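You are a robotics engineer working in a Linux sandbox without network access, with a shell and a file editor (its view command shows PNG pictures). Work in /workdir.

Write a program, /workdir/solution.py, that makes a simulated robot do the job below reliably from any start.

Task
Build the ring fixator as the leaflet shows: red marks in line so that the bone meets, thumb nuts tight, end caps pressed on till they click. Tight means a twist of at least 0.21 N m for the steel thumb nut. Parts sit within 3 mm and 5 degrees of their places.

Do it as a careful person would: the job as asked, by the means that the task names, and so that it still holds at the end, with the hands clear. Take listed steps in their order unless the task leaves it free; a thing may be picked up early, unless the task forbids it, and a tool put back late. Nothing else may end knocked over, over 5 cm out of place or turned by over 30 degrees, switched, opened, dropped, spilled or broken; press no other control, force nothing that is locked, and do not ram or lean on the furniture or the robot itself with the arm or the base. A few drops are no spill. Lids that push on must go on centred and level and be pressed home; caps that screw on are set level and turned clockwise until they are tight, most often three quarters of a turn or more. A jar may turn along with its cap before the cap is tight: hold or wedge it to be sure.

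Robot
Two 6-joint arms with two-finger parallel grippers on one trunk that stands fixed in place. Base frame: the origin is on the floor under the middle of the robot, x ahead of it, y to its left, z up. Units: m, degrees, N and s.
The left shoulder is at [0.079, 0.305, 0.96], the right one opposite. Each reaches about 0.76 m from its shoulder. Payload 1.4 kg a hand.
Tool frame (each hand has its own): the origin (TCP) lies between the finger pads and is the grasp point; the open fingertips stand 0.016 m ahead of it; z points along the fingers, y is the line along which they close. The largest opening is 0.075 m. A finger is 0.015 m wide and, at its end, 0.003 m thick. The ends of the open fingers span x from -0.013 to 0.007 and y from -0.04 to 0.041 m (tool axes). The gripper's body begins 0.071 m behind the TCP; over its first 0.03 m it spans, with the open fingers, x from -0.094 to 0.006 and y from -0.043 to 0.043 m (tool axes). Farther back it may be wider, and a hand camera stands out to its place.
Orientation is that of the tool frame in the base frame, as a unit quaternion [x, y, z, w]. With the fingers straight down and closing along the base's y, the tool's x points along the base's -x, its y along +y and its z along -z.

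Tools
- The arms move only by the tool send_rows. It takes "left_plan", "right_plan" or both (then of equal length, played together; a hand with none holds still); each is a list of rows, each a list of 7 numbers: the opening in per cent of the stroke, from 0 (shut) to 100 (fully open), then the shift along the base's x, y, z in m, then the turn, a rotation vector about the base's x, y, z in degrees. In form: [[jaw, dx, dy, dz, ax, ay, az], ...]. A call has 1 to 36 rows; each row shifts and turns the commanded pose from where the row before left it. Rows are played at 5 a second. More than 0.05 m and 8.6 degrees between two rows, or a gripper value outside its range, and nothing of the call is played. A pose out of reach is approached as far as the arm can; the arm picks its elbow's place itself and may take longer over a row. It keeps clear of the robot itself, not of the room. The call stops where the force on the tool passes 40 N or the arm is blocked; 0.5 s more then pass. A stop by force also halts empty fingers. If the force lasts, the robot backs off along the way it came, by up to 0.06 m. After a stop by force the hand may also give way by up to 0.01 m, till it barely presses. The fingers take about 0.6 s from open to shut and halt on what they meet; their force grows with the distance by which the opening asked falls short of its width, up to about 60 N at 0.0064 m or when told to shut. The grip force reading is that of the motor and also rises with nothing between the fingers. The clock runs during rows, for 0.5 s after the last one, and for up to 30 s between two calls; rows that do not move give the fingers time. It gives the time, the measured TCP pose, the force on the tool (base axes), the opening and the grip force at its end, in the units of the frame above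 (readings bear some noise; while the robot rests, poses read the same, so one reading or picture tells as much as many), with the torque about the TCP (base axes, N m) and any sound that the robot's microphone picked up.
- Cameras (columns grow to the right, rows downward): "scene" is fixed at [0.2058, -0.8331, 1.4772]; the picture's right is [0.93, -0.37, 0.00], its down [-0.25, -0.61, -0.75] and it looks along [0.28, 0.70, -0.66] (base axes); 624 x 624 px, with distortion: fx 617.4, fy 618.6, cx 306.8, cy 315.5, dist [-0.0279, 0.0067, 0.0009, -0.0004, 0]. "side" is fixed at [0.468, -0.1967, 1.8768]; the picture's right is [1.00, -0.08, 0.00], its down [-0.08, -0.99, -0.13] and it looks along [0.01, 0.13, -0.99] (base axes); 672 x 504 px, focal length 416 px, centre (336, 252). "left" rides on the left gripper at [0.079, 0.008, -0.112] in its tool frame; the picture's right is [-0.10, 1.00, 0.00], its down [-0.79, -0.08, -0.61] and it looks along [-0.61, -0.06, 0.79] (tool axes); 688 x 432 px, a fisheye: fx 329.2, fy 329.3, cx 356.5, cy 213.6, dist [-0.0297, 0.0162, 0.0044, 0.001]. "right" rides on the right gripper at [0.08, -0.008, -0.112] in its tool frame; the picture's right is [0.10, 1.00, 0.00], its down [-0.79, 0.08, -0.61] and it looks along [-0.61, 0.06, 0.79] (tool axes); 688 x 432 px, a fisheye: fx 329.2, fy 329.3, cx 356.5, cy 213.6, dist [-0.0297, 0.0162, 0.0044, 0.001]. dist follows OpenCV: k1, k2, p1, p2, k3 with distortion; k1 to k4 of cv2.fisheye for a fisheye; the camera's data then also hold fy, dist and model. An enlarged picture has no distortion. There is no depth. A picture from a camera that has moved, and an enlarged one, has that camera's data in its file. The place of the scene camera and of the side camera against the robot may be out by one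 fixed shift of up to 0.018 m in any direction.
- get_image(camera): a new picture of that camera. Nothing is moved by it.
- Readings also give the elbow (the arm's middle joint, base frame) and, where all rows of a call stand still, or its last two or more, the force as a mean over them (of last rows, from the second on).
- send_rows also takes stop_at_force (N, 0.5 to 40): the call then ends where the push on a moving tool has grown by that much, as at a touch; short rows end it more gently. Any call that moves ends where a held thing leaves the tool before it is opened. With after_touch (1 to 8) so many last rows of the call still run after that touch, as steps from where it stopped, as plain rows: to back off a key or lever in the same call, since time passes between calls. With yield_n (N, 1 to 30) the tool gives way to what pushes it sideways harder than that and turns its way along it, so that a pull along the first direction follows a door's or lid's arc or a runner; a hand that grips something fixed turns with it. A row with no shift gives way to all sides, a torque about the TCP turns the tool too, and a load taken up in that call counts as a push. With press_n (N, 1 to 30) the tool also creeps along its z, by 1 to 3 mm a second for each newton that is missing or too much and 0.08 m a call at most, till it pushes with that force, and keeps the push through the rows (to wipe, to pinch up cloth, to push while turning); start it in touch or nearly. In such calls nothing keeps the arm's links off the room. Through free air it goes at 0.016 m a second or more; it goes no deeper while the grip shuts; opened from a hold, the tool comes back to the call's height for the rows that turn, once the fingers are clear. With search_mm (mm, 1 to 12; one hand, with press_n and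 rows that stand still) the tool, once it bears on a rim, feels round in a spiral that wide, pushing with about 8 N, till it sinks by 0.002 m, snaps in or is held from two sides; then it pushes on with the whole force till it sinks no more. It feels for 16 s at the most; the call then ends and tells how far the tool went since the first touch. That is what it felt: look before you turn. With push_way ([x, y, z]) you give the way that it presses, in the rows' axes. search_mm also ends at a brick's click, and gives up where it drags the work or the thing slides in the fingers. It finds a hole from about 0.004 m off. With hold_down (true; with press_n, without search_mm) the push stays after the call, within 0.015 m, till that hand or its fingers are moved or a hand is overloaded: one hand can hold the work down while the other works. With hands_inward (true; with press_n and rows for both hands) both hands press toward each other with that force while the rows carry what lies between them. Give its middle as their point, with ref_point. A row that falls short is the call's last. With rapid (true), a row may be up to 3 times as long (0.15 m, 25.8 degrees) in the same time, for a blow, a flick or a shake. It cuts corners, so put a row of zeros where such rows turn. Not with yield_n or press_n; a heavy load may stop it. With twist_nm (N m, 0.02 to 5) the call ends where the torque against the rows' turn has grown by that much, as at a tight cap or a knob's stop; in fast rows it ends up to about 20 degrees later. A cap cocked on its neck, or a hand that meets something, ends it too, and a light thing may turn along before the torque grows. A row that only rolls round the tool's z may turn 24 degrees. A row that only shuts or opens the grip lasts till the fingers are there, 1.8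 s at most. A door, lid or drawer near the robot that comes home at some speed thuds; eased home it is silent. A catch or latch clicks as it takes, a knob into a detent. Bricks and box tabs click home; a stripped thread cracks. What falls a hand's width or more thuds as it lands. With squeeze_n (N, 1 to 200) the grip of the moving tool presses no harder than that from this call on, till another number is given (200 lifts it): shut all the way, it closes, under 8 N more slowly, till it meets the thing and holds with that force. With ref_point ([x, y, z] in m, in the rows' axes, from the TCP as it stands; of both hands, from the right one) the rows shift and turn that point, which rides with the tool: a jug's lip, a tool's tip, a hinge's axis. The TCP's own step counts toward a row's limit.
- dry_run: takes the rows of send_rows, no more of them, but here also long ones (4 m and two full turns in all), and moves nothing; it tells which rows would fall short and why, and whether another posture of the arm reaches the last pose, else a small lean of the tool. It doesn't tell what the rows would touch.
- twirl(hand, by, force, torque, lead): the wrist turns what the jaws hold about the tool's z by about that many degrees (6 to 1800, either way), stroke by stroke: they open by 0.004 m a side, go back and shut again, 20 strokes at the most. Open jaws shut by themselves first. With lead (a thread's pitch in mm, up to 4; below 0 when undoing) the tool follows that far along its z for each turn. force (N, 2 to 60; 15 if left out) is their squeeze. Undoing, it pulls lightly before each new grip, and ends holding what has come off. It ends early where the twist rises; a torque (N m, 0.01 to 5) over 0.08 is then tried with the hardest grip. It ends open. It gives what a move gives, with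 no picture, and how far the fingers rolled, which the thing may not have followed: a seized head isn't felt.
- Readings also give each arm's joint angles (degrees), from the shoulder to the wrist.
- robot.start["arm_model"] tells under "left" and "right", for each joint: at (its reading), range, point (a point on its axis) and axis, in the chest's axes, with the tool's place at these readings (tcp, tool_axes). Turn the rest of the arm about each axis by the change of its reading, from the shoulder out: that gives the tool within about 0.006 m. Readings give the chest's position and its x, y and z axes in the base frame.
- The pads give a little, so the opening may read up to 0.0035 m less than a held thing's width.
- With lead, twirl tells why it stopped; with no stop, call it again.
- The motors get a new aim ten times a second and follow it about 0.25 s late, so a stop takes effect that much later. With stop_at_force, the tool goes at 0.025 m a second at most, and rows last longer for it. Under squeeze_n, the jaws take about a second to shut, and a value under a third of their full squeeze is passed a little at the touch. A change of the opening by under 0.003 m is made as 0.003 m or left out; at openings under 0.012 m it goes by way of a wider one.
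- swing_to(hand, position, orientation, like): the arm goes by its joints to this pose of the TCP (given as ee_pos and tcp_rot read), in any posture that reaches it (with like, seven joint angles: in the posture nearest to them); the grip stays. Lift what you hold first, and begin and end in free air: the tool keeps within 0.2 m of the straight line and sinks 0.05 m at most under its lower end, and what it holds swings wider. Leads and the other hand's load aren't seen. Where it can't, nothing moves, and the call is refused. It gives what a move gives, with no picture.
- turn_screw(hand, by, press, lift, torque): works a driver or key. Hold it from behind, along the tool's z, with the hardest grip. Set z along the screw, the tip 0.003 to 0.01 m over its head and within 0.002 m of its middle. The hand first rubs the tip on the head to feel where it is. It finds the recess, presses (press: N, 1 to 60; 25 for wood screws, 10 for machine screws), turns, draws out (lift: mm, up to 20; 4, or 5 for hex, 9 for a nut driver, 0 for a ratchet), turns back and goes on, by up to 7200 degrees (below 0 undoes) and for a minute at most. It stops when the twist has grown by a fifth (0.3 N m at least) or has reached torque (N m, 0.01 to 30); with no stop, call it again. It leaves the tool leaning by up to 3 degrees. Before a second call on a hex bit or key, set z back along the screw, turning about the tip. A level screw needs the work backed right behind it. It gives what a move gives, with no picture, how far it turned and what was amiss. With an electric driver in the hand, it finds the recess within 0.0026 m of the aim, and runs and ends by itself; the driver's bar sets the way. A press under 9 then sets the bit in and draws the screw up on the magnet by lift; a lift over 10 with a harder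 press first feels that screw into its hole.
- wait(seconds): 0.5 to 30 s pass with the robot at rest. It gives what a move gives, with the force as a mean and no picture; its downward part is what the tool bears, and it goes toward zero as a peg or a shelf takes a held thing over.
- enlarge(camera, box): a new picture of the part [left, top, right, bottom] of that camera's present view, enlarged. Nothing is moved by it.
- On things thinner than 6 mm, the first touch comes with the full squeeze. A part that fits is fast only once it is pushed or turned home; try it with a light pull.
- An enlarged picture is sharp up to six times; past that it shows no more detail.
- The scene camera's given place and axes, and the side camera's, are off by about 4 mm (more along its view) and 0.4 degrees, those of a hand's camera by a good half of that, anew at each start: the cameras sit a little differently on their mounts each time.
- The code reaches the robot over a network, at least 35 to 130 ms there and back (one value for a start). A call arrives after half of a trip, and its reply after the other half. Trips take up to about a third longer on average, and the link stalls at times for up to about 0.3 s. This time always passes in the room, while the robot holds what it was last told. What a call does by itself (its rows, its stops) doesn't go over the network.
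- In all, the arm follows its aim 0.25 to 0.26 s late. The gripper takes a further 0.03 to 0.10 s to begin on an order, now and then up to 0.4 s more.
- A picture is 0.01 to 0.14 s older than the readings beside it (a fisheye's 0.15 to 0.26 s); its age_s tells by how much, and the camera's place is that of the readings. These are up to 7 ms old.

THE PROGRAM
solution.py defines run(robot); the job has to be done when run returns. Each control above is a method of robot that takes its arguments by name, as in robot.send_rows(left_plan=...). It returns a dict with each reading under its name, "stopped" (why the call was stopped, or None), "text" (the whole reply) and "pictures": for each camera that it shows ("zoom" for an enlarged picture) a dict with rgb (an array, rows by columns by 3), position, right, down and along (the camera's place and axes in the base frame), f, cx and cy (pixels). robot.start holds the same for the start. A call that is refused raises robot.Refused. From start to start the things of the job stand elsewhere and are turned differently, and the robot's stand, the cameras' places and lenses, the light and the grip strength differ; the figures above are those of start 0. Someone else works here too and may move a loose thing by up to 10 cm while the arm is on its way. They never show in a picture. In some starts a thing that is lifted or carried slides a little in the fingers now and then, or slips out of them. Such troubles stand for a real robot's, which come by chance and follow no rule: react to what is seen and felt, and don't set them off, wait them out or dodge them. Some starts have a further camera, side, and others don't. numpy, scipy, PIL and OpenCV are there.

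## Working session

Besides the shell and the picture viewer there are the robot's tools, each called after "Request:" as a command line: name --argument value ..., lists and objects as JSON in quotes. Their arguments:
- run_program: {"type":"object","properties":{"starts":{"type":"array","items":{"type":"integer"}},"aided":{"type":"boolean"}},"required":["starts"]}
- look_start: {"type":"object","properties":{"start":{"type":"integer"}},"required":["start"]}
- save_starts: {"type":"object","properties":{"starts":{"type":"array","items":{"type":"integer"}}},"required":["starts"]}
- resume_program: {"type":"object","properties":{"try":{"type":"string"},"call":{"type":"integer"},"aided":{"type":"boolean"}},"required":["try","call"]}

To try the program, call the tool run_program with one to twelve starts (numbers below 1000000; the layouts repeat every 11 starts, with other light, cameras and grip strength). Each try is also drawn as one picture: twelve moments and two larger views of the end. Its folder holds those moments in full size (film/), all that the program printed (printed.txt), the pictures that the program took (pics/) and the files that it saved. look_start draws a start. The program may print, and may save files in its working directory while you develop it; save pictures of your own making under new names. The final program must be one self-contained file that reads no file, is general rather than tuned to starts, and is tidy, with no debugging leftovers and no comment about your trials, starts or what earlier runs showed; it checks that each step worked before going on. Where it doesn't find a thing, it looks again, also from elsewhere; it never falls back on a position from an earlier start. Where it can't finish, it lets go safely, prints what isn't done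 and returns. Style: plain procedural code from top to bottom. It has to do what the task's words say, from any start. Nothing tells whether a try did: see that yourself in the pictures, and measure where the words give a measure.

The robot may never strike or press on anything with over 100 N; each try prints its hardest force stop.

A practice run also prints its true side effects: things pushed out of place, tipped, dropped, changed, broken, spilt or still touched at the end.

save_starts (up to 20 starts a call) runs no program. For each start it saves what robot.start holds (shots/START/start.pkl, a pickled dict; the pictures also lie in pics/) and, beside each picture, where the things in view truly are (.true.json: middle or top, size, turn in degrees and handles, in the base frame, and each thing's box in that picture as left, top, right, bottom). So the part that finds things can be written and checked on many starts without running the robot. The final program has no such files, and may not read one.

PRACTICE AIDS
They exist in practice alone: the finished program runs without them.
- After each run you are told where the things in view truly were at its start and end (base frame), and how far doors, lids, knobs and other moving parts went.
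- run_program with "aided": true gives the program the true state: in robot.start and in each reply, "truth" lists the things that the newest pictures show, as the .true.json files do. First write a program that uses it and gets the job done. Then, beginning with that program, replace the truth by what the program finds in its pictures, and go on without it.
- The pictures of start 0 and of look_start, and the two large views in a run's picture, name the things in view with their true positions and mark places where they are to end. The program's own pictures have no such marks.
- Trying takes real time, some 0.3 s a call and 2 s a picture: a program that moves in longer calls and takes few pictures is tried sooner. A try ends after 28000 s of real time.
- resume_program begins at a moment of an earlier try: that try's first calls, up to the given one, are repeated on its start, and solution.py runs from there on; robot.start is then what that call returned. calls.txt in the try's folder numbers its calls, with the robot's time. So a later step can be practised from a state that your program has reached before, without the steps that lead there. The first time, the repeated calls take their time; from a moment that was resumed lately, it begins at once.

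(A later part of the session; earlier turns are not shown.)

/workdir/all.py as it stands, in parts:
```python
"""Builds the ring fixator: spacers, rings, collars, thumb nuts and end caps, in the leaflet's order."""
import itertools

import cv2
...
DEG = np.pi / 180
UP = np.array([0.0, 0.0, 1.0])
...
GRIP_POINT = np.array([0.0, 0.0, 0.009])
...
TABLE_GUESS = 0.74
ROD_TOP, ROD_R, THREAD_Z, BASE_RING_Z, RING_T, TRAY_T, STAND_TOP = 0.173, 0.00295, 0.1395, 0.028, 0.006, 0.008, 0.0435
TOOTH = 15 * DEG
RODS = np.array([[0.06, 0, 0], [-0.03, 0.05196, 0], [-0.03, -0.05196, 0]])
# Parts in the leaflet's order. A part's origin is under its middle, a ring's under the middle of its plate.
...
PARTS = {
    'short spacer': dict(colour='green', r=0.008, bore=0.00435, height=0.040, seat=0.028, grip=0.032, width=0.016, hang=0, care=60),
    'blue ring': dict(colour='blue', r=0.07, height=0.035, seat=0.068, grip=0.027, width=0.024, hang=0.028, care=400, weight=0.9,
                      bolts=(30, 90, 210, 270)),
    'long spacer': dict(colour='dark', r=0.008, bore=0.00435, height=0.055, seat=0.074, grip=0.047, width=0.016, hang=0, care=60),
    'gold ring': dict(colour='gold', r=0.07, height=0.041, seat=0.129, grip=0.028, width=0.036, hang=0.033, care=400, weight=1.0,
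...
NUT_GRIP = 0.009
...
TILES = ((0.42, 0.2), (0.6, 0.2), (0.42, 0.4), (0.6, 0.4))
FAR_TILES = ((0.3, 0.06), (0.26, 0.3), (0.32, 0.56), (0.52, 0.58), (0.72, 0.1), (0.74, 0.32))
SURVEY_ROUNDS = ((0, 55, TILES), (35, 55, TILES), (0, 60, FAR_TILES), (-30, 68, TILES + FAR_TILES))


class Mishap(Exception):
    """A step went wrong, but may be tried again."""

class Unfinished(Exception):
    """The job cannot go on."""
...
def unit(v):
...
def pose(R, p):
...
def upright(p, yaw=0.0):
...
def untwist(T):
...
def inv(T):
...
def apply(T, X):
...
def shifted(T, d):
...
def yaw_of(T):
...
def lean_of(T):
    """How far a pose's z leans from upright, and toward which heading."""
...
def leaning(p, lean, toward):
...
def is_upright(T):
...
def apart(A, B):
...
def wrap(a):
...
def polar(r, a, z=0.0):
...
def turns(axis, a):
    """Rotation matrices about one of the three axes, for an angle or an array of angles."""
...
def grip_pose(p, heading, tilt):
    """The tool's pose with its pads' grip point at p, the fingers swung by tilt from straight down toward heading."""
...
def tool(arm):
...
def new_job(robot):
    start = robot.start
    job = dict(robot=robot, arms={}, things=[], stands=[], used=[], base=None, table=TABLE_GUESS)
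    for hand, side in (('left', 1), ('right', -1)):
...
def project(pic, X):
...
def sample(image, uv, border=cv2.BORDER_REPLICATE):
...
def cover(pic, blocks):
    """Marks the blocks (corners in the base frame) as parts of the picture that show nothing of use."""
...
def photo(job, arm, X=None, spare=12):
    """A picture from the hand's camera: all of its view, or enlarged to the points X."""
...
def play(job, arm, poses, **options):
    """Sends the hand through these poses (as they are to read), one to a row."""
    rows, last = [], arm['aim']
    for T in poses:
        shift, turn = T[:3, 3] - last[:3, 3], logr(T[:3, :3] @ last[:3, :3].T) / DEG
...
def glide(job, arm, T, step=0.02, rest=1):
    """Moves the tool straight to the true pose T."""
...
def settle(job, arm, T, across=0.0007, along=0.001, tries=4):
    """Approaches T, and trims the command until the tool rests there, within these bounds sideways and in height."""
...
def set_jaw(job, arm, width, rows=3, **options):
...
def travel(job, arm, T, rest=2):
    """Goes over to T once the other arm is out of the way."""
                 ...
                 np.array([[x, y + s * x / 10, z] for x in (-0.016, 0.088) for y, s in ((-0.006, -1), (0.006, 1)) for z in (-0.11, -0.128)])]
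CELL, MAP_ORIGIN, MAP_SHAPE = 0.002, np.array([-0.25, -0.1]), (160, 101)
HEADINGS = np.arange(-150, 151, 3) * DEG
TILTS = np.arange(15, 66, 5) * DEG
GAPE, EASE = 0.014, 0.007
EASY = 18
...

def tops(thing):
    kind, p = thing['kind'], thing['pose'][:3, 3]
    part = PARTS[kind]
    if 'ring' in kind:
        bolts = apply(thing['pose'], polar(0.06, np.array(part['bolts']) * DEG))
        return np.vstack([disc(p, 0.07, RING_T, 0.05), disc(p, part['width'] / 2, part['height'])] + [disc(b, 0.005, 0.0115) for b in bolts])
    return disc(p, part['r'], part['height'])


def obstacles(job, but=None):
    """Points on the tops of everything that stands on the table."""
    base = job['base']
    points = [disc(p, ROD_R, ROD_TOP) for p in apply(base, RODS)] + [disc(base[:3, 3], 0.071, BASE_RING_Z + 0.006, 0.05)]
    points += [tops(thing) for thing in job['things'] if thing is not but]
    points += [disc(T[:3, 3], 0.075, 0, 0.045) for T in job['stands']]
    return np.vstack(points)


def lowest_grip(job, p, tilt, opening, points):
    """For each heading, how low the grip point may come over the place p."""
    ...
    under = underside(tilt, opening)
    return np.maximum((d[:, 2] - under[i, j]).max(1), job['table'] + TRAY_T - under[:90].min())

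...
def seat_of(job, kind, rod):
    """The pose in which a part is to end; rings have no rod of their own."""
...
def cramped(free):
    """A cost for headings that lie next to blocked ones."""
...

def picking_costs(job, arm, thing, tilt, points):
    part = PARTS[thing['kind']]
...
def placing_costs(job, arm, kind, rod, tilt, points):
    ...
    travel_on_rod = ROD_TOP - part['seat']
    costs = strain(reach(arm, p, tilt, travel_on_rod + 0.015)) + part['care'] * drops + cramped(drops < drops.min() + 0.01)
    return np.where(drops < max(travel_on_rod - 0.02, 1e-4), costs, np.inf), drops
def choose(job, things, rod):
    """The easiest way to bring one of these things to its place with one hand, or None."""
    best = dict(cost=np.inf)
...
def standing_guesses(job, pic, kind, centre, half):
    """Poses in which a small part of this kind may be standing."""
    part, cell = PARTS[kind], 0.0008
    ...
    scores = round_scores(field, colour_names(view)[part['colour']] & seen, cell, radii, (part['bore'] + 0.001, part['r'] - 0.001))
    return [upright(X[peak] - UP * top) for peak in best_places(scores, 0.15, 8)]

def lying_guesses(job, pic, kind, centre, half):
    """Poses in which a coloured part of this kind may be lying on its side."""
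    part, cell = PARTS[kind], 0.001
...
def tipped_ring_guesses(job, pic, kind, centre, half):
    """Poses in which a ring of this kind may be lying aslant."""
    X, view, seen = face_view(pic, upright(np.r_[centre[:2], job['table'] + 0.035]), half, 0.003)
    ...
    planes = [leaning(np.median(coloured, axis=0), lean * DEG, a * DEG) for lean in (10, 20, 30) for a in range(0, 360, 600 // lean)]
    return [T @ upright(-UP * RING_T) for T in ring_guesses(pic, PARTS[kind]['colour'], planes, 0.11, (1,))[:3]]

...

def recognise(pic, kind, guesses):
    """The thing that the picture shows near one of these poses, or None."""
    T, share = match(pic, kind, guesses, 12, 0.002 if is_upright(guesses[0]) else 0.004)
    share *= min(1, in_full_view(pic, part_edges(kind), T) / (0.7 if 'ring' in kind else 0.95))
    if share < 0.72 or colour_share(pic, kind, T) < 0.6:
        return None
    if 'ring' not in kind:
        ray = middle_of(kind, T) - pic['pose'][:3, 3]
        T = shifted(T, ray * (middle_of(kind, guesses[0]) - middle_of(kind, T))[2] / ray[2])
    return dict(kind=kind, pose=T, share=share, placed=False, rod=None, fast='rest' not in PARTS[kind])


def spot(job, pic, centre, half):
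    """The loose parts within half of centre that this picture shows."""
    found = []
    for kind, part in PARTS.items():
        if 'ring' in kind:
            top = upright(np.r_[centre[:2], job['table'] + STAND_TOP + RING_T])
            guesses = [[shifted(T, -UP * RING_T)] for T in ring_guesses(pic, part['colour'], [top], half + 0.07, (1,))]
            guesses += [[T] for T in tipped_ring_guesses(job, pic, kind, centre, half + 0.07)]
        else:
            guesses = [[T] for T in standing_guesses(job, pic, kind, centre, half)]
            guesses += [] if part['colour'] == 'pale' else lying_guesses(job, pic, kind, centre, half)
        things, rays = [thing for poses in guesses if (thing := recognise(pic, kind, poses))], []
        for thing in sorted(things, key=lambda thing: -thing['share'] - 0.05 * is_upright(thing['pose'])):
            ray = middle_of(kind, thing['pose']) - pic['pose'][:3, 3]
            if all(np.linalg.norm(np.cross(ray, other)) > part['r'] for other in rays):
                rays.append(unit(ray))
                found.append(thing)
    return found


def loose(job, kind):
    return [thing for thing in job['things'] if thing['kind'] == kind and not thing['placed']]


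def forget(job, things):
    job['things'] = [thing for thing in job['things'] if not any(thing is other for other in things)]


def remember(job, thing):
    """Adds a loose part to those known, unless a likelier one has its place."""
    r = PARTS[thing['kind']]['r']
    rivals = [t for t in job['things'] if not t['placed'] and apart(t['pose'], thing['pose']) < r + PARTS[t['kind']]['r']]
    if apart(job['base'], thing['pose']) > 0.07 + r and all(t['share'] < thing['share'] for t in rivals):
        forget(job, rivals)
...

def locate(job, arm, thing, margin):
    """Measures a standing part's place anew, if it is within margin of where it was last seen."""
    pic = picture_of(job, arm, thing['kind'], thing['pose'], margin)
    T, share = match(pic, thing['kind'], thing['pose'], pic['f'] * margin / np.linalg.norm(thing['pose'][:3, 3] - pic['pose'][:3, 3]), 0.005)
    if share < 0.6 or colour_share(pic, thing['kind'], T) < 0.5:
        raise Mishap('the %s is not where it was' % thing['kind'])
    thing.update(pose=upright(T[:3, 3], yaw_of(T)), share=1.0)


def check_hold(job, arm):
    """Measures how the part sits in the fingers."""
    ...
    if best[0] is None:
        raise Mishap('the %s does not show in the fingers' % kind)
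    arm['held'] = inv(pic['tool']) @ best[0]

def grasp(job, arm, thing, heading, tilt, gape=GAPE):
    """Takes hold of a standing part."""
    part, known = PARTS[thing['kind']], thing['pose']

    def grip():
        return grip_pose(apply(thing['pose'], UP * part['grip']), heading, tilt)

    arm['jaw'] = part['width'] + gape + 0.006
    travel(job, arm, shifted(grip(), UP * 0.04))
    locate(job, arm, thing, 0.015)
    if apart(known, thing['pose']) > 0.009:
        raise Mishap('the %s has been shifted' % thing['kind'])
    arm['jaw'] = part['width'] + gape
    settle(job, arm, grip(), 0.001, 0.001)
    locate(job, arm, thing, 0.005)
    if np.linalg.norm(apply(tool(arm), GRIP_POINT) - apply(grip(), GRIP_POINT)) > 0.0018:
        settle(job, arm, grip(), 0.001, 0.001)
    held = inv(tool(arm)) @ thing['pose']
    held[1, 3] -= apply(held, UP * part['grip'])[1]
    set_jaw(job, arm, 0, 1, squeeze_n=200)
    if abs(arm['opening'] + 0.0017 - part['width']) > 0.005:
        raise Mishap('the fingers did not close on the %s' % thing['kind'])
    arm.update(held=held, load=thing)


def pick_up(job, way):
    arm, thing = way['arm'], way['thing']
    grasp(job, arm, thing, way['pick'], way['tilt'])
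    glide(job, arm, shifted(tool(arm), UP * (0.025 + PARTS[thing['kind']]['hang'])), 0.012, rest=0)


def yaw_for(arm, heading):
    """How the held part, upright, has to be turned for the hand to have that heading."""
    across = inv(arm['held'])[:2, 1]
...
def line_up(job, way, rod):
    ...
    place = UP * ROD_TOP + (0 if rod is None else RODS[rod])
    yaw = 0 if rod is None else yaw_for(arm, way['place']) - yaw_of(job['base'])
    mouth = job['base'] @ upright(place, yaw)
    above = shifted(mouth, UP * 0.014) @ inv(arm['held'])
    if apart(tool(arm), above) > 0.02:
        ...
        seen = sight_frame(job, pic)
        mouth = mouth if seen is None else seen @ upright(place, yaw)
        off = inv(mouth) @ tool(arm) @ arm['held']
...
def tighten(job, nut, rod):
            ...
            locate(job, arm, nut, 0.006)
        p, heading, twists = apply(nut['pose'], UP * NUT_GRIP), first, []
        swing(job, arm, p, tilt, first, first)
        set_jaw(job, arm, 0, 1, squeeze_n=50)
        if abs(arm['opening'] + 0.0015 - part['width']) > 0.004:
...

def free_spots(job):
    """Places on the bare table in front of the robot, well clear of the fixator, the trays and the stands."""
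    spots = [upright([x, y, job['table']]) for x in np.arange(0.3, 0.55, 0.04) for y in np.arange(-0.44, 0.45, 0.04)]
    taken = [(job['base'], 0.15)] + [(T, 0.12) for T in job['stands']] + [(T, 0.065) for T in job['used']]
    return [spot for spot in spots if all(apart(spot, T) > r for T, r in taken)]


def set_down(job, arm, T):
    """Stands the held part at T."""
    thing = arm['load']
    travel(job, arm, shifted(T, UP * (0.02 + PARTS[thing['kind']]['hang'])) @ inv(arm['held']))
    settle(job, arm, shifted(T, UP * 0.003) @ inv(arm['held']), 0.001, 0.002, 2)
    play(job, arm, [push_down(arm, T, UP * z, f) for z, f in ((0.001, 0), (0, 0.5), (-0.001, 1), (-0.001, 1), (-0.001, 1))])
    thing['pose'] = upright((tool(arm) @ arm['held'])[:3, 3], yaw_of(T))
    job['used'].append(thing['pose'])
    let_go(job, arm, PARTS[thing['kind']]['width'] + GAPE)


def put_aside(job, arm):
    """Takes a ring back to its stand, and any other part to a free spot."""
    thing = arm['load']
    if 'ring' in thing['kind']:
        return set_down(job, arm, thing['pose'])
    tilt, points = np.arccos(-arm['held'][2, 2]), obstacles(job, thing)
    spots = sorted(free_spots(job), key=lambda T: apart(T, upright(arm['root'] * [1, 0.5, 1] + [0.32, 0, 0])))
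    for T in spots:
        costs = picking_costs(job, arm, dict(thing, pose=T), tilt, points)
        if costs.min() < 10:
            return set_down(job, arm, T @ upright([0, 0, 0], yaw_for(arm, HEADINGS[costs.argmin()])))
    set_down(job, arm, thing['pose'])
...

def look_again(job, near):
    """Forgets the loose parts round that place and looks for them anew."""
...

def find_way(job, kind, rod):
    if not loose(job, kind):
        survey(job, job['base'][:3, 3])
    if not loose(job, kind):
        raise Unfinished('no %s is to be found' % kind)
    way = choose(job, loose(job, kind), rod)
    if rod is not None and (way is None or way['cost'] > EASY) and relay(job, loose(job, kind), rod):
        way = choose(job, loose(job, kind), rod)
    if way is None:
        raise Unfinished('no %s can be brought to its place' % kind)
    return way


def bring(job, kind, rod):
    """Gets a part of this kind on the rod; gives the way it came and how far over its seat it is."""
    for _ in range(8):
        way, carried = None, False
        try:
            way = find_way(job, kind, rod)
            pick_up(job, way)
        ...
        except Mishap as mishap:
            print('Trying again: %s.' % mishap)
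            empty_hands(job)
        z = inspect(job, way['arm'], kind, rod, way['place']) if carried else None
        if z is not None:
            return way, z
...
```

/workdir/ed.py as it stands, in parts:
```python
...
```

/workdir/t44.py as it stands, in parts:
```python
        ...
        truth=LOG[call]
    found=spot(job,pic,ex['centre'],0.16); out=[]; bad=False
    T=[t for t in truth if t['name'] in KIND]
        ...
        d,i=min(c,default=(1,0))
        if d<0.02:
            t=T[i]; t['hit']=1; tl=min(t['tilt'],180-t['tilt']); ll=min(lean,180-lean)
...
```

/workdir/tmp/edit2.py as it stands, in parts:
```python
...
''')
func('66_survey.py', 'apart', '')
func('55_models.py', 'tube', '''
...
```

View /workdir/tmp/m.png

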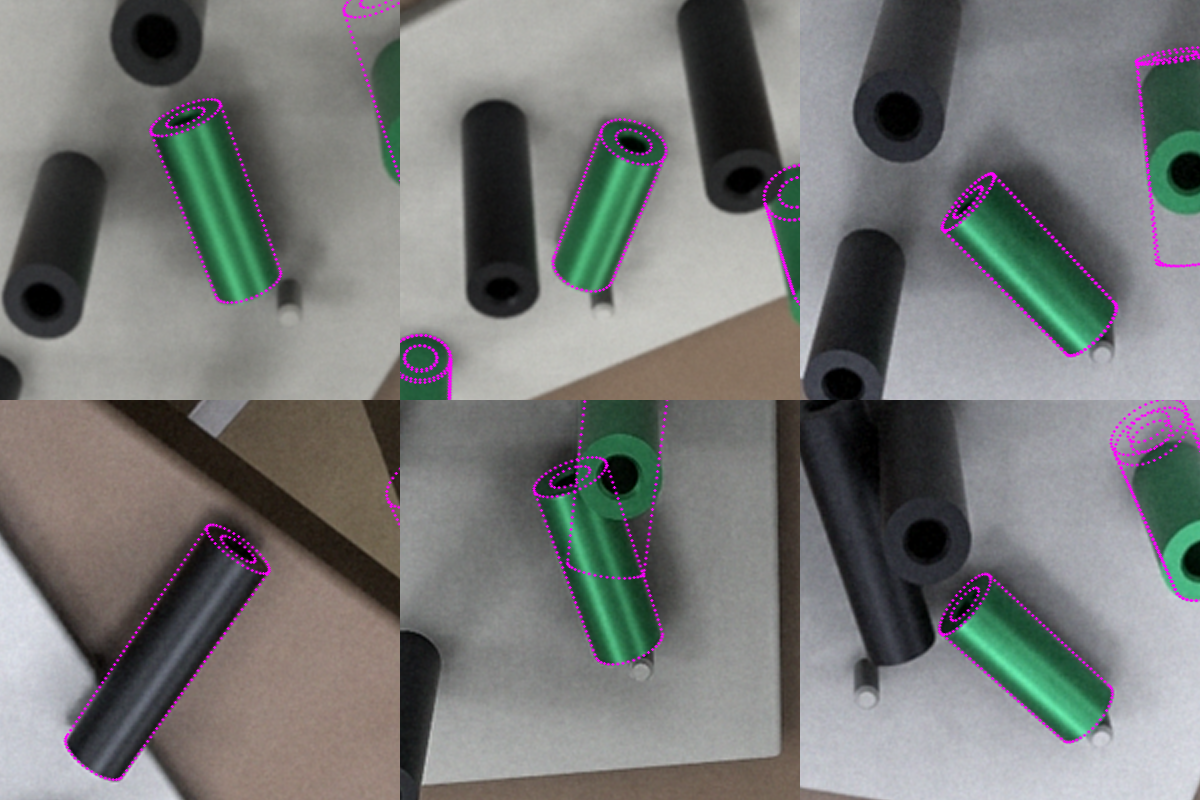

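```bash
cd /workdir && cat > tmp/edit3.py <<'E'
import sys; sys.path.insert(0, '/workdir')
from ed import *
sub('00_head.py', "0.006, 0.008, 0.0435\n", "0.006, 0.008, 0.0435\nPEG_R, PEG_TOP = 0.003, 0.012\n")
sub('00_head.py', "SURVEY_ROUNDS = ((0, 55, TILES), (35, 55, TILES), (0, 60, FAR_TILES), (-30, 68, TILES + FAR_TILES))\n",
    "SURVEY_ROUNDS = ((0, 55, TILES), (35, 55, TILES), (0, 60, FAR_TILES), (-30, 68, TILES + FAR_TILES))\n"
    "CLOSE_LOOKS = ((0, 62), (40, 52), (-40, 56), (15, 75))\n"
    "# Places on the table at which a part may be put down for a while, if they turn out to be bare.\n"
    "SPOTS = tuple(itertools.product(np.arange(0.28, 0.57, 0.04), np.arange(-0.48, 0.49, 0.04)))\n")
sub('20_kin.py', "job = dict(robot=robot, arms={}, things=[], stands=[], used=[], base=None, table=TABLE_GUESS)",
    "job = dict(robot=robot, arms={}, base=None, table=TABLE_GUESS, things=[], stands=[], pegs=[], used=[], bare=set(), failed=[])")
sub('40_move.py', "    rows, last = [], arm['aim']\n", "    rows, last, job['busy'] = [], arm['aim'], arm\n")
# ---- planning
sub('50_plan.py', "np.array([-0.25, -0.1]), (160, 101)", "np.array([-0.25, -0.1]), (231, 101)")
sub('50_plan.py', "TILTS = np.arange(15, 66, 5) * DEG\n", "TILTS, ANY_TILTS = np.arange(15, 66, 5) * DEG, np.arange(-125, 146, 5) * DEG\n")
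func('50_plan.py', 'disc', '''
def disc(r, z, r_in=0.0):
    """Points that cover a disc or ring."""
    radii = np.linspace(r_in, r, int((r - r_in) / 0.007) + 2)
    return np.vstack([polar(s, np.linspace(0, 2 * np.pi, int(s * 1400) + 2), z) for s in radii])
''')
func('50_plan.py', 'tops', '''
def tops(thing):
    part = PARTS[thing['kind']]
    if 'ring' in thing['kind']:
        bolts = [disc(0.005, 0.0115) + polar(0.06, a * DEG) for a in part['bolts']]
        points = [disc(0.07, RING_T, 0.05), disc(part['width'] / 2, part['height'])] + bolts
    else:
        points = [disc(part['r'], z) for z in np.linspace(part['height'], 0, 1 if is_upright(thing['pose']) else 12)]
    return apply(thing['pose'], np.vstack(points))
''')
func('50_plan.py', 'obstacles', '''
def obstacles(job, but=None):
    """Points on the tops of everything that is on the table."""
    points = [apply(job['base'], np.vstack([disc(ROD_R, ROD_TOP) + rod for rod in RODS] + [disc(0.071, BASE_RING_Z + 0.006, 0.05)]))]
    points += [tops(thing) for thing in job['things'] if thing is not but]
    points += [apply(T, disc(0.075, 0, 0.045)) for T in job['stands']] + [apply(T, disc(PEG_R, PEG_TOP)) for T in job['pegs']]
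    return np.vstack(points)
''')
sub('50_plan.py', "job['table'] + TRAY_T - under[:90].min())", "job['table'] + TRAY_T - min(under[:90].min(), under[150:].min()))")
func('50_plan.py', 'strain', '''
def strain(job, p, leeways):
    """A cost for each heading at p: for joints near their limits, for a hand that comes from behind, and for what has failed there."""
    costs = 2 * np.maximum(15 - leeways / DEG, 0) - 0.03 * np.minimum(leeways / DEG, 40) + 0.2 * np.maximum(np.abs(HEADINGS) / DEG - 100, 0)
    for T in job['failed']:
        costs += 4 * (apart(T, upright(p)) < 0.025) * (polar(1, HEADINGS + np.pi / 2) @ T[:3, 1] > 0.9)
    return np.where(leeways > 0, costs, np.inf)
''')
func('50_plan.py', 'picking_costs', '''
def grip_place(kind, T):
    """Where a part at T is gripped; on a lying one a little high, to keep the fingertips off the table."""
    return apply(T, UP * PARTS[kind]['grip']) + UP * 0.004 * (abs(T[2, 2]) < 0.5)


def grip_on(kind, T, heading, tilt):
    """The tool's pose on a part at T, with that tilt against the part's axis; a leaning part is taken along its lean."""
    if not is_upright(T):
        lean, toward = lean_of(T)
        heading, tilt = (toward, tilt - lean) if np.cos(heading - toward) > 0 else (toward + np.pi, tilt + lean)
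    return grip_pose(grip_place(kind, T), heading, tilt)


def gripping_costs(job, arm, kind, T, tilt, points):
    """For each heading, the cost of having the hand on a part at T."""
    p, (lean, toward), costs = grip_place(kind, T), lean_of(T), np.full(len(HEADINGS), np.inf)
    for side in (0,) if is_upright(T) else (1, -1):
        slant, fits = tilt - side * lean, side * np.cos(HEADINGS - toward) >= abs(side) * np.cos(1.51 * DEG)
        if -42 * DEG < slant < 66 * DEG and fits.any():
            slant = np.round(slant / DEG) * DEG
            free = lowest_grip(job, p, slant, PARTS[kind]['width'] + GAPE, points) <= p[2]
            costs = np.where(free & fits, strain(job, p, reach(arm, p, slant, 0.04)) + cramped(free), costs)
    return costs
''')
sub('50_plan.py', "costs = strain(reach(arm, p, tilt, travel_on_rod + 0.015))", "costs = strain(job, p, reach(arm, p, tilt, travel_on_rod + 0.015))")
func('50_plan.py', 'choose', '''
def grips(job, things, tilts):
    """All ways of getting hold of one of these things; a lying tube may be taken by either end."""
    for thing in things:
        kind, points, poses = thing['kind'], obstacles(job, thing), [thing['pose']]
        if 'spacer' in kind and not is_upright(thing['pose']):
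            poses.append(thing['pose'] @ pose(turns(0, np.pi), UP * PARTS[kind]['height']))
        for T, arm, tilt in itertools.product(poses, job['arms'].values(), tilts):
            picks = gripping_costs(job, arm, kind, T, tilt, points)
            if picks.min() < np.inf:
                yield dict(thing=thing, start=T, arm=arm, tilt=tilt, picks=picks, points=points)


def completed(way, goal, places, drops=np.zeros(len(HEADINGS))):
    """The way with the best headings for taking the part and for bringing it to goal; a ring has to come to goal's turn as well."""
    picks, turn = way['picks'], wrap(yaw_of(way['start']) - yaw_of(goal))
    i, j = picks.argmin(), places.argmin()
    if 'ring' in way['thing']['kind']:
        pairs = np.abs(wrap(HEADINGS[:, None] - HEADINGS - turn)) < 1.51 * DEG
        picks = np.where(pairs, picks[:, None], np.inf)
        i, j = np.unravel_index((picks + places).argmin(), picks.shape)
    cost = picks[..., j][i] if picks.ndim == 2 else picks[i]
    slant = np.arccos(-grip_on(way['thing']['kind'], way['start'], HEADINGS[i], way['tilt'])[2, 2])
    return dict(way, goal=goal, pick=HEADINGS[i], place=HEADINGS[j], drop=drops[j], cost=cost + places[j] + 0.15 * abs(slant / DEG - 35))


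def easiest(ways):
    return min((way for way in ways if way['cost'] < np.inf), key=lambda way: way['cost'], default=None)


def way_to_rod(job, things, rod):
    """The easiest way to bring one of these things to its place with one hand, or None."""
    kind = things[0]['kind']
    return easiest(completed(way, seat_of(job, kind, rod), *placing_costs(job, way['arm'], kind, rod, way['tilt'], way['points']))
                   for way in grips(job, things, TILTS))


def way_to_spot(job, things, goals, tilts=ANY_TILTS):
    """The easiest way to move one of these things to one of the goals, each a pose and the cost of going on from there, or None."""
    return easiest(completed(way, T, onward + gripping_costs(job, way['arm'], way['thing']['kind'], T, way['tilt'], way['points']))
                   for way in grips(job, things, tilts) for T, onward in goals)
''')
# ---- survey
func('66_survey.py', 'recognise', '''
def recognise(pic, kind, guesses):
    """The thing that the picture shows near one of these poses, or None; its share is naught unless it is in full view."""
    lying = guesses[0][2, 2] < 0.5
    T, share = match(pic, kind, guesses, 12, 0.004 if lying else 0.002)
    if share < (0.58 if lying else 0.72) or colour_share(pic, kind, T) < 0.6:
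        return None
    whole = in_full_view(pic, part_edges(kind), T) > (0.6 if 'ring' in kind else 0.9)
    if 'ring' not in kind:
        ray = middle_of(kind, T) - pic['pose'][:3, 3]
        T = shifted(T, ray * (middle_of(kind, guesses[0]) - middle_of(kind, T))[2] / ray[2])
    return dict(kind=kind, pose=T, share=share - 0.15 * lying, whole=whole, placed=False, rod=None, fast='rest' not in PARTS[kind])
''')
sub('66_survey.py', "or None; its share is naught unless it is in full view.", "or None.")
func('66_survey.py', 'spot', '''
def spot(job, pic, centre, half):
    """The loose parts within half of centre that this picture shows; toppled ones are looked for once something has gone wrong."""
    things, found = [], []
    if job['failed']:
        cover(pic, [outline_of(job['base'], 0.075, 0, ROD_TOP)])
    for kind, part in PARTS.items():
        if 'ring' in kind:
            top = upright(np.r_[centre[:2], job['table'] + STAND_TOP + RING_T])
            guesses = [[shifted(T, -UP * RING_T)] for T in ring_guesses(pic, part['colour'], [top], half + 0.07, (1,))]
            guesses += tipped_ring_guesses(job, pic, kind, centre, half + 0.07) if job['failed'] else []
        else:
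            guesses = standing_guesses(job, pic, kind, centre, half)
            guesses += lying_guesses(job, pic, kind, centre, half) if job['failed'] and part['colour'] != 'pale' else []
        things += [thing for poses in guesses if (thing := recognise(pic, kind, poses))]
    taken = dict(pic, covered=np.zeros_like(pic['covered']))
    for thing in sorted(things, key=lambda thing: -thing['share'] - ('ring' in thing['kind'])):
        if not sample(taken['covered'], project(pic, middle_of(thing['kind'], thing['pose'])[None])).any():
            cover(taken, blocks_of(thing['kind'], thing['pose']))
            found += [thing] * int(thing['whole'])
    return found


def bare_spots(job, pic, centre):
    """Those of the spots round which this picture shows nothing but the table's top."""
    X, view, seen = face_view(pic, upright(np.r_[centre[:2], job['table']]), 0.2, 0.002)
    steps = np.linalg.norm(cv2.morphologyEx(cv2.GaussianBlur(view, (0, 0), 1), cv2.MORPH_GRADIENT, np.ones((3, 3))), axis=2)
    usual = np.median(view[seen], axis=0) if seen.any() else np.ones(3)
    plain = seen & (steps < 0.045) & (np.linalg.norm(view / np.linalg.norm(view, axis=2)[..., None] - unit(usual), axis=2) < 0.035)
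    room = 0.002 * cv2.distanceTransform(np.pad(np.uint8(plain), 1), cv2.DIST_L2, 5)[1:-1, 1:-1]
    places = X[room > 0.035][:, :2]
    return {spot for spot in SPOTS if (np.abs(places - spot).max(1) < 0.002).any()}
''')
sub('66_survey.py', "return [upright(X[peak] - UP * top) for peak in best_places(scores, 0.15, 8)]", "return [[upright(X[peak] - UP * top)] for peak in best_places(scores, 0.15, 8)]")
sub('66_survey.py', "return [T @ upright(-UP * RING_T) for T in", "return [[T @ upright(-UP * RING_T)] for T in")
sub('66_survey.py', "Poses in which a small part of this kind may be standing.", "Places at which a small part of this kind may be standing; each place is given as a list of poses.")
sub('66_survey.py', "Poses in which a coloured part of this kind may be lying", "Places at which a coloured part of this kind may be lying")
sub('66_survey.py', "Poses in which a ring of this kind may be lying", "Places at which a ring of this kind may be lying")
func('66_survey.py', 'remember', '''
def clash(a, b):
    """Whether two sightings would have their parts in each other's way."""
    A, B = (apply(t['pose'], np.linspace(0, UP * PARTS[t['kind']]['height'] * ('ring' not in t['kind']), 9)) for t in (a, b))
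    return np.linalg.norm((A[:, None] - B)[..., :2], axis=2).min() < 0.7 * (PARTS[a['kind']]['r'] + PARTS[b['kind']]['r'])


def note_place(job, thing):
    """Notes where a part has been; under an upright ring there is a stand, and in an upright spacer there may be a peg."""
    T = thing['pose']
    job['used'].append(upright(middle_of(thing['kind'], T)))
    for name, word, reach in (('stands', 'ring', 0.04), ('pegs', 'spacer', 0.01)):
        if word in thing['kind'] and is_upright(T):
            job[name] = [other for other in job[name] if apart(other, T) > reach] + [T]


def remember(job, thing):
    """Adds a loose part to those known, unless a likelier one has its place."""
    rivals = [other for other in job['things'] if not other['placed'] and clash(other, thing)]
    if apart(job['base'], upright(middle_of(thing['kind'], thing['pose']))) > 0.08 and all(t['share'] < thing['share'] for t in rivals):
        forget(job, rivals)
        job['things'].append(thing)
        note_place(job, thing)
''')
func('66_survey.py', 'survey', '''
def look_over(job, place, aside, steep):
    for arm in sorted(job['arms'].values(), key=lambda arm: arm['side'] * (job['base'][1, 3] - place[1])):
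        if look_at(job, arm, place, bearing(arm, place) + aside * DEG * arm['side'], steep, 0.34):
            pic = photo(job, arm, outline_of(upright(place), 0.13, -0.02, 0.02), 0)
            job['bare'] |= bare_spots(job, pic, place)
            for thing in spot(job, pic, place, 0.16):
                remember(job, thing)
            return


def survey(job, near):
    """Looks over the table, the nearest places first and then from other sides, until all parts are accounted for."""
    for aside, steep, places in SURVEY_ROUNDS:
        tiles = [np.array([x, job['base'][1, 3] + side * y, job['table'] + 0.02]) for x, y in places for side in (1, -1)]
        while tiles and not all_known(job):
            near = tiles.pop(int(np.argmin([np.hypot(*(tile - near)[:2]) for tile in tiles])))
            look_over(job, near, aside, steep)


def look_again(job, near):
    """Forgets the loose parts round that place, and looks for them there from all sides and then elsewhere."""
    forget(job, [thing for thing in job['things'] if not thing['placed'] and apart(thing['pose'], near) < 0.1])
    for aside, steep in CLOSE_LOOKS:
        if not all_known(job):
            look_over(job, np.r_[near[:2, 3], job['table'] + 0.02], aside, steep)
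    survey(job, near[:3, 3])
''')
# ---- handling
func('70_handle.py', 'locate', """
def locate(job, arm, thing, margin):
    \"\"\"Measures a part's pose anew, if it is within margin of where it was last seen.\"\"\"
    kind, T = thing['kind'], thing['pose']
    pic = picture_of(job, arm, kind, T, margin)
    T, share = match(pic, kind, [T], pic['f'] * margin / np.linalg.norm(T[:3, 3] - pic['pose'][:3, 3]), 0.005)
    if share < (0.6 if is_upright(T) else 0.5) or colour_share(pic, kind, T) < (0.5 if share < 0.85 else 0.2):
        raise Mishap('the %s is not where it was' % kind)
    thing.update(pose=T, share=1.0)
""")
func('70_handle.py', 'grasp', '''
def grasp(job, arm, thing, heading, tilt, gape=GAPE):
    """Takes hold of a part, after a look from above it and another from between the fingers."""
    kind, part, known = thing['kind'], PARTS[thing['kind']], thing['pose']
    job['site'] = known
    arm['jaw'] = part['width'] + gape + 0.006
    travel(job, arm, shifted(grip_on(kind, known, heading, tilt), UP * 0.04))
    locate(job, arm, thing, 0.018)
    costs = gripping_costs(job, arm, kind, thing['pose'], tilt, obstacles(job, thing))
    if np.linalg.norm(untwist(inv(known) @ thing['pose'])[:5] * [1, 1, 1, 0.05, 0.05]) > 0.007:
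        if costs[np.abs(HEADINGS - heading) < (4 if is_upright(known) else 20) * DEG].min() == np.inf:
            raise Mishap('the %s has been shifted' % kind)
    arm['jaw'] = part['width'] + gape
    settle(job, arm, grip_on(kind, thing['pose'], heading, tilt), 0.001, 0.001)
    locate(job, arm, thing, 0.005)
    if np.linalg.norm(apply(tool(arm), GRIP_POINT) - grip_place(kind, thing['pose'])) > 0.0018:
        settle(job, arm, grip_on(kind, thing['pose'], heading, tilt), 0.001, 0.001)
    held = inv(tool(arm)) @ thing['pose']
    held[1, 3] -= apply(held, UP * part['grip'])[1]
    set_jaw(job, arm, 0, 1, squeeze_n=200)
    if abs(arm['opening'] + 0.0017 - part['width']) > 0.005:
        raise Mishap('the fingers did not close on the %s' % kind)
    arm.update(held=held, load=thing)
''')
func('70_handle.py', 'pick_up', '''
def pick_up(job, way):
    arm, thing = way['arm'], way['thing']
    thing['pose'] = way['start']
    grasp(job, arm, thing, way['pick'], way['tilt'])
    note_place(job, thing)
    glide(job, arm, shifted(tool(arm), UP * (0.025 + PARTS[thing['kind']]['hang'])), 0.012, rest=0)
''')
func('70_handle.py', 'yaw_for', '''
def held_at(arm, T, heading):
    """The pose T for the held part; any but a ring is spun about its own axis to give the hand that heading."""
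    if 'ring' in arm['load']['kind']:
        return T
    wanted, given = polar(1, heading + np.pi / 2) @ T[:3, :3], arm['held'][1, :3]
    return T @ upright([0, 0, 0], np.arctan2(wanted[1], wanted[0]) - np.arctan2(given[1], given[0]))
''')
sub('70_handle.py', """    yaw = 0 if rod is None else yaw_for(arm, way['place']) - yaw_of(job['base'])
    mouth = job['base'] @ upright(place, yaw)
""", """    mouth = held_at(arm, job['base'] @ upright(place), way['place'])
    on_base = inv(job['base']) @ mouth
""")
sub('70_handle.py', "seen @ upright(place, yaw)", "seen @ on_base")
sub('70_handle.py', """        p, heading, twists = apply(nut['pose'], UP * NUT_GRIP), first, []
        swing(job, arm, p, tilt, first, first)
""", """            swing(job, arm, apply(nut['pose'], UP * NUT_GRIP), tilt, first, first)
        p, heading, twists = apply(nut['pose'], UP * NUT_GRIP), first, []
""")
# ---- main
func('80_main.py', 'free_spots', '''
def free_spots(job):
    """The bare spots that are well clear of the fixator, the stands and wherever parts have been; the handiest first."""
    taken = [(job['base'], 0.14)] + [(T, 0.12) for T in job['stands']] + [(T, 0.055) for T in job['used']]
    spots = [upright([x, y, job['table']]) for x, y in sorted(job['bare'])]
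    spots = [spot for spot in spots if all(apart(spot, T) > r for T, r in taken)]
    return sorted(spots, key=lambda T: min(abs(apart(T, upright(arm['root'])) - 0.38) for arm in job['arms'].values()))


def standing_places(job, kind):
    """Where a part may be stood: a ring on an empty stand, any other on the table."""
    if 'ring' not in kind:
        return free_spots(job)[:14]
    rings = [thing['pose'] for thing in job['things'] if 'ring' in thing['kind'] and thing['kind'] != kind and not thing['placed']]
    empty = [T for T in job['stands'] if all(apart(T, ring) > 0.14 for ring in rings)]
    return [T @ upright([0, 0, 0], a * DEG) for T in empty for a in (0, -30, 30, -60, 60, -90, 90, 180)]


def lying_places(job, thing):
    """Where a part may be laid so that it is easy to take it from there and to stand it up, and what that will cost."""
    kind, part, points, places = thing['kind'], PARTS[thing['kind']], obstacles(job, thing), []
    for spot, a in itertools.product(free_spots(job)[:14], np.arange(12) * np.pi / 6):
        T = leaning(spot[:3, 3] + UP * part['r'], np.pi / 2, a) @ upright(-UP * part['height'] / 2)
        places.append((T, min(gripping_costs(job, arm, kind, T, 55 * DEG, points).min() for arm in job['arms'].values())))
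    return sorted(places, key=lambda place: place[1])[:12]
''')
func('80_main.py', 'set_down', '''
def set_down(job, arm, goal, heading):
    """Puts the held part down at goal."""
    thing, T = arm['load'], held_at(arm, goal, heading)
    job['site'] = T
    travel(job, arm, shifted(T, UP * (0.02 + PARTS[thing['kind']]['hang'])) @ inv(arm['held']))
    with contextlib.suppress(Unseen):
        check_hold(job, arm)
    settle(job, arm, shifted(T, UP * 0.004) @ inv(arm['held']), 0.001, 0.002, 2)
    play(job, arm, [push_down(arm, T, UP * z, f) for z, f in ((0.002, 0), (0, 0), (0, 0.5), (-0.001, 1), (-0.001, 1), (-0.001, 1))])
    thing['pose'] = pose(T[:3, :3], (tool(arm) @ arm['held'])[:3, 3])
    job['used'].append(thing['pose'])
    let_go(job, arm, PARTS[thing['kind']]['width'] + GAPE)
''')
func('80_main.py', 'put_aside', '''
def put_aside(job, arm):
    """Stands the held part on a free spot; a ring, or a part that cannot be stood as it is held, goes back to where it was."""
    thing = arm['load']
    tilt, points = np.arctan2(-arm['held'][0, 2], -arm['held'][2, 2]), obstacles(job, thing)
    for T in ([] if 'ring' in thing['kind'] else free_spots(job)) + [thing['pose']]:
        costs = gripping_costs(job, arm, thing['kind'], T, tilt, points)
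        if costs.min() < 10:
            break
    set_down(job, arm, T, HEADINGS[costs.argmin()])
''')
func('80_main.py', 'relay', '''
def way_to_stand(job, things, rod):
    """The easiest way to stand one of these things where a hand can take it on to its place, or None."""
    others = dict(job, things=[thing for thing in job['things'] if thing is not things[0]])
    ways = [(T, way_to_rod(others, [dict(things[0], pose=T)], rod)) for T in standing_places(job, things[0]['kind'])]
    return way_to_spot(job, things, [(T, way['cost']) for T, way in ways if way is not None])


def way_to_clear(job, things):
    """A way to get a toppled one of these things into the open, or else to get a neighbour out of the way, or None."""
    def gap(other):
        return min(apart(other['pose'], thing['pose']) for thing in things)

    others = [thing for thing in job['things'] if not thing['placed'] and 'ring' not in thing['kind'] and gap(thing) < 0.14]
    for thing in sorted(others, key=gap):
        if not is_upright(thing['pose']):
            way = way_to_spot(job, [thing], lying_places(job, thing))
        else:
            way = gap(thing) > 0 and way_to_spot(job, [thing], [(T, 0) for T in standing_places(job, thing['kind'])], TILTS)
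        if way:
            return way
    return None
''')
func('80_main.py', 'look_again', '')
func('80_main.py', 'find_way', '''
def find_way(job, kind, rod):
    """A way to bring a part of this kind to its place; where there is no easy one, parts are first moved about on the table."""
    if not loose(job, kind):
        survey(job, job['base'][:3, 3])
    for _ in range(8 if loose(job, kind) else 0):
        way = way_to_rod(job, loose(job, kind), rod)
        if way is not None and (way['cost'] <= EASY or rod is None):
            return way
        move = way_to_stand(job, loose(job, kind), rod)
        if way is not None and (move is None or move['cost'] > min(way['cost'], 1.5 * EASY)):
            return way
        move = move or way_to_clear(job, loose(job, kind))
        if move is None:
            break
        pick_up(job, move)
        set_down(job, move['arm'], move['goal'], move['place'])
    raise Unfinished('no %s is to be found that can be brought to its place' % kind)
''')
func('80_main.py', 'recover', '') if False else None
func('80_main.py', 'bring', '''
def recover(job, mishap):
    """Notes what has failed, and frees the hands; gives the place of the hand at the time."""
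    print('Trying again: %s.' % mishap)
    job['failed'].append(tool(job['busy']))
    empty_hands(job)
    return job['failed'][-1]


def bring(job, kind, rod):
    """Gets a part of this kind on the rod; gives the way it came and how far over its seat it is."""
    for _ in range(8):
        way, hand = None, job['base']
        try:
            way = find_way(job, kind, rod)
            pick_up(job, way)
            put_on(job, way, rod)
        except Mishap as mishap:
            hand = recover(job, mishap)
        z = inspect(job, way['arm'], kind, rod, way['place']) if way is not None and apart(hand, job['base']) < 0.12 else None
        if z is not None:
            return way, z
        look_again(job, job['site'])
    raise Unfinished('no %s could be put on' % kind)
''')
sub('80_main.py', """            print('Trying again: %s.' % mishap)
            empty_hands(job)
        z = inspect(job, way['arm'], kind, rod, way['place'])
    raise""", """            recover(job, mishap)
        z = inspect(job, way['arm'], kind, rod, way['place'])
    raise""")
sub('00_head.py', "import itertools\n", "import contextlib\nimport itertools\n")
sub('00_head.py', 'class Unfinished(Exception):', 'class Unseen(Mishap):\n    """A part does not show where it should."""\n\n\nclass Unfinished(Exception):')
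sub('70_handle.py', "raise Mishap('the %s does not show in the fingers' % kind)", "raise Unseen('the %s does not show in the fingers' % kind)")
sub('70_handle.py', "raise Mishap('the %s is not where it was' % kind)", "raise Unseen('the %s is not where it was' % kind)")
E
python3 tmp/edit3.py && python3 -m pyflakes all.py 2>/dev/null; sed -i "s/found=spot(job,pic,ex\['centre'\],0.16)/job['failed']=[np.eye(4)]; found=spot(job,pic,ex['centre'],0.16)/; s/if d<0.02:/if d<0.026:/" t44.py; python3 t44.py runs/027_start*/p_*_drop.pkl | sed 's/ off \[[^]]*\]//g'
```

```text
start44/p_0152_drop.pkl short spacer 0.54 lean 89/90
start44/p_0154_drop.pkl short spacer 0.73 lean 89/90
start44/p_0168_drop.pkl short spacer 0.69 lean 86/90
start44/p_0170_drop.pkl short spacer 0.57 lean 89/90
start44/p_0198_drop.pkl end cap 0.66 lean 86/87
start44/p_0200_drop.pkl end cap 0.68 lean 87/87
start44/p_0212_drop.pkl end cap 0.64 lean 87/87
start44/p_0214_drop.pkl end cap 0.67 lean 84/87
start46/p_0075_drop.pkl short spacer 0.74 lean 89/90
start46/p_0077_drop.pkl short spacer 0.79 lean 89/90
start46/p_0092_drop.pkl short spacer 0.74 lean 81/90
start46/p_0094_drop.pkl short spacer 0.67 lean 89/90
start46/p_0155_drop.pkl MISSED short spacer 90
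start46/p_0157_drop.pkl MISSED short spacer 90
start46/p_0170_drop.pkl short spacer 0.78 lean 89/90
start46/p_0172_drop.pkl short spacer 0.76 lean 89/90
start47/p_0078_drop.pkl short spacer 0.50 lean 90/90
start47/p_0080_drop.pkl short spacer 0.73 lean 89/90
start47/p_0092_drop.pkl short spacer 0.71 lean 90/90
start47/p_0094_drop.pkl short spacer 0.59 lean 90/90
start47/p_0157_drop.pkl short spacer 0.64 lean 90/90; MISSED short spacer 90
start47/p_0159_drop.pkl short spacer 0.77 lean 89/90; short spacer 0.77 lean 89/90
start47/p_0172_drop.pkl short spacer 0.79 lean 90/90; short spacer 0.64 lean 89/90
start47/p_0174_drop.pkl short spacer 0.78 lean 89/90; short spacer 0.77 lean 89/90
start47/p_0224_drop.pkl blue ring 0.97 lean 16/16
start47/p_0226_drop.pkl MISSED blue fixator ring 16
start48/p_0092_drop.pkl long spacer 0.68 lean 81/100
start48/p_0094_drop.pkl FALSE? long spacer 0.58 lean 89 [0.5096 0.269  0.7504]; FALSE? long spacer 0.47 lean 88 [0.294  0.3787 0.7504]; long spacer 0.46 lean 83/100
start48/p_0138_drop.pkl short spacer 0.57 lean 89/90
start48/p_0140_drop.pkl short spacer 0.75 lean 89/90
start48/p_0153_drop.pkl long spacer 0.67 lean 90/90; short spacer 0.58 lean 89/90
start48/p_0155_drop.pkl short spacer 0.75 lean 89/90; long spacer 0.72 lean 90/90; FALSE? long spacer 0.50 lean 87 [0.6235 0.2489 0.7504]
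start48/p_0183_drop.pkl FALSE? thumb nut 0.79 lean 0 [ 0.5351 -0.4115  0.7523]
start48/p_0217_drop.pkl gold ring 0.94 lean 26/25
start48/p_0219_drop.pkl gold ring 0.95 lean 26/25
start49/p_0215_drop.pkl FALSE? collar 0.72 lean 0 [0.548  0.2156 0.753 ]
start52/p_0074_drop.pkl short spacer 0.78 lean 89/90
start52/p_0076_drop.pkl short spacer 0.55 lean 89/90
start52/p_0091_drop.pkl short spacer 0.73 lean 89/90
start52/p_0093_drop.pkl MISSED short spacer 90
start52/p_0155_drop.pkl short spacer 0.74 lean 89/90
start52/p_0157_drop.pkl MISSED short spacer 90
start52/p_0173_drop.pkl short spacer 0.75 lean 89/90; long spacer 0.61 lean 79/104
start52/p_0175_drop.pkl long spacer 0.70 lean 88/104; MISSED short spacer 90
start52/p_0224_drop.pkl FALSE? long spacer 0.50 lean 94 [ 0.5678 -0.1539  0.7538]
start52/p_0237_drop.pkl long spacer 0.59 lean 85/104
start52/p_0239_drop.pkl long spacer 0.71 lean 97/104
start54/p_0093_drop.pkl long spacer 0.75 lean 98/100
start54/p_0095_drop.pkl long spacer 0.78 lean 98/100
start54/p_0164_drop.pkl long spacer 0.80 lean 99/100; long spacer 0.60 lean 77/102
start54/p_0166_drop.pkl long spacer 0.82 lean 78/102; long spacer 0.80 lean 99/100
start54/p_0212_drop.pkl FALSE? long spacer 0.49 lean 88 [0.3926 0.3359 0.7543]
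178 2.4633284592896363
```

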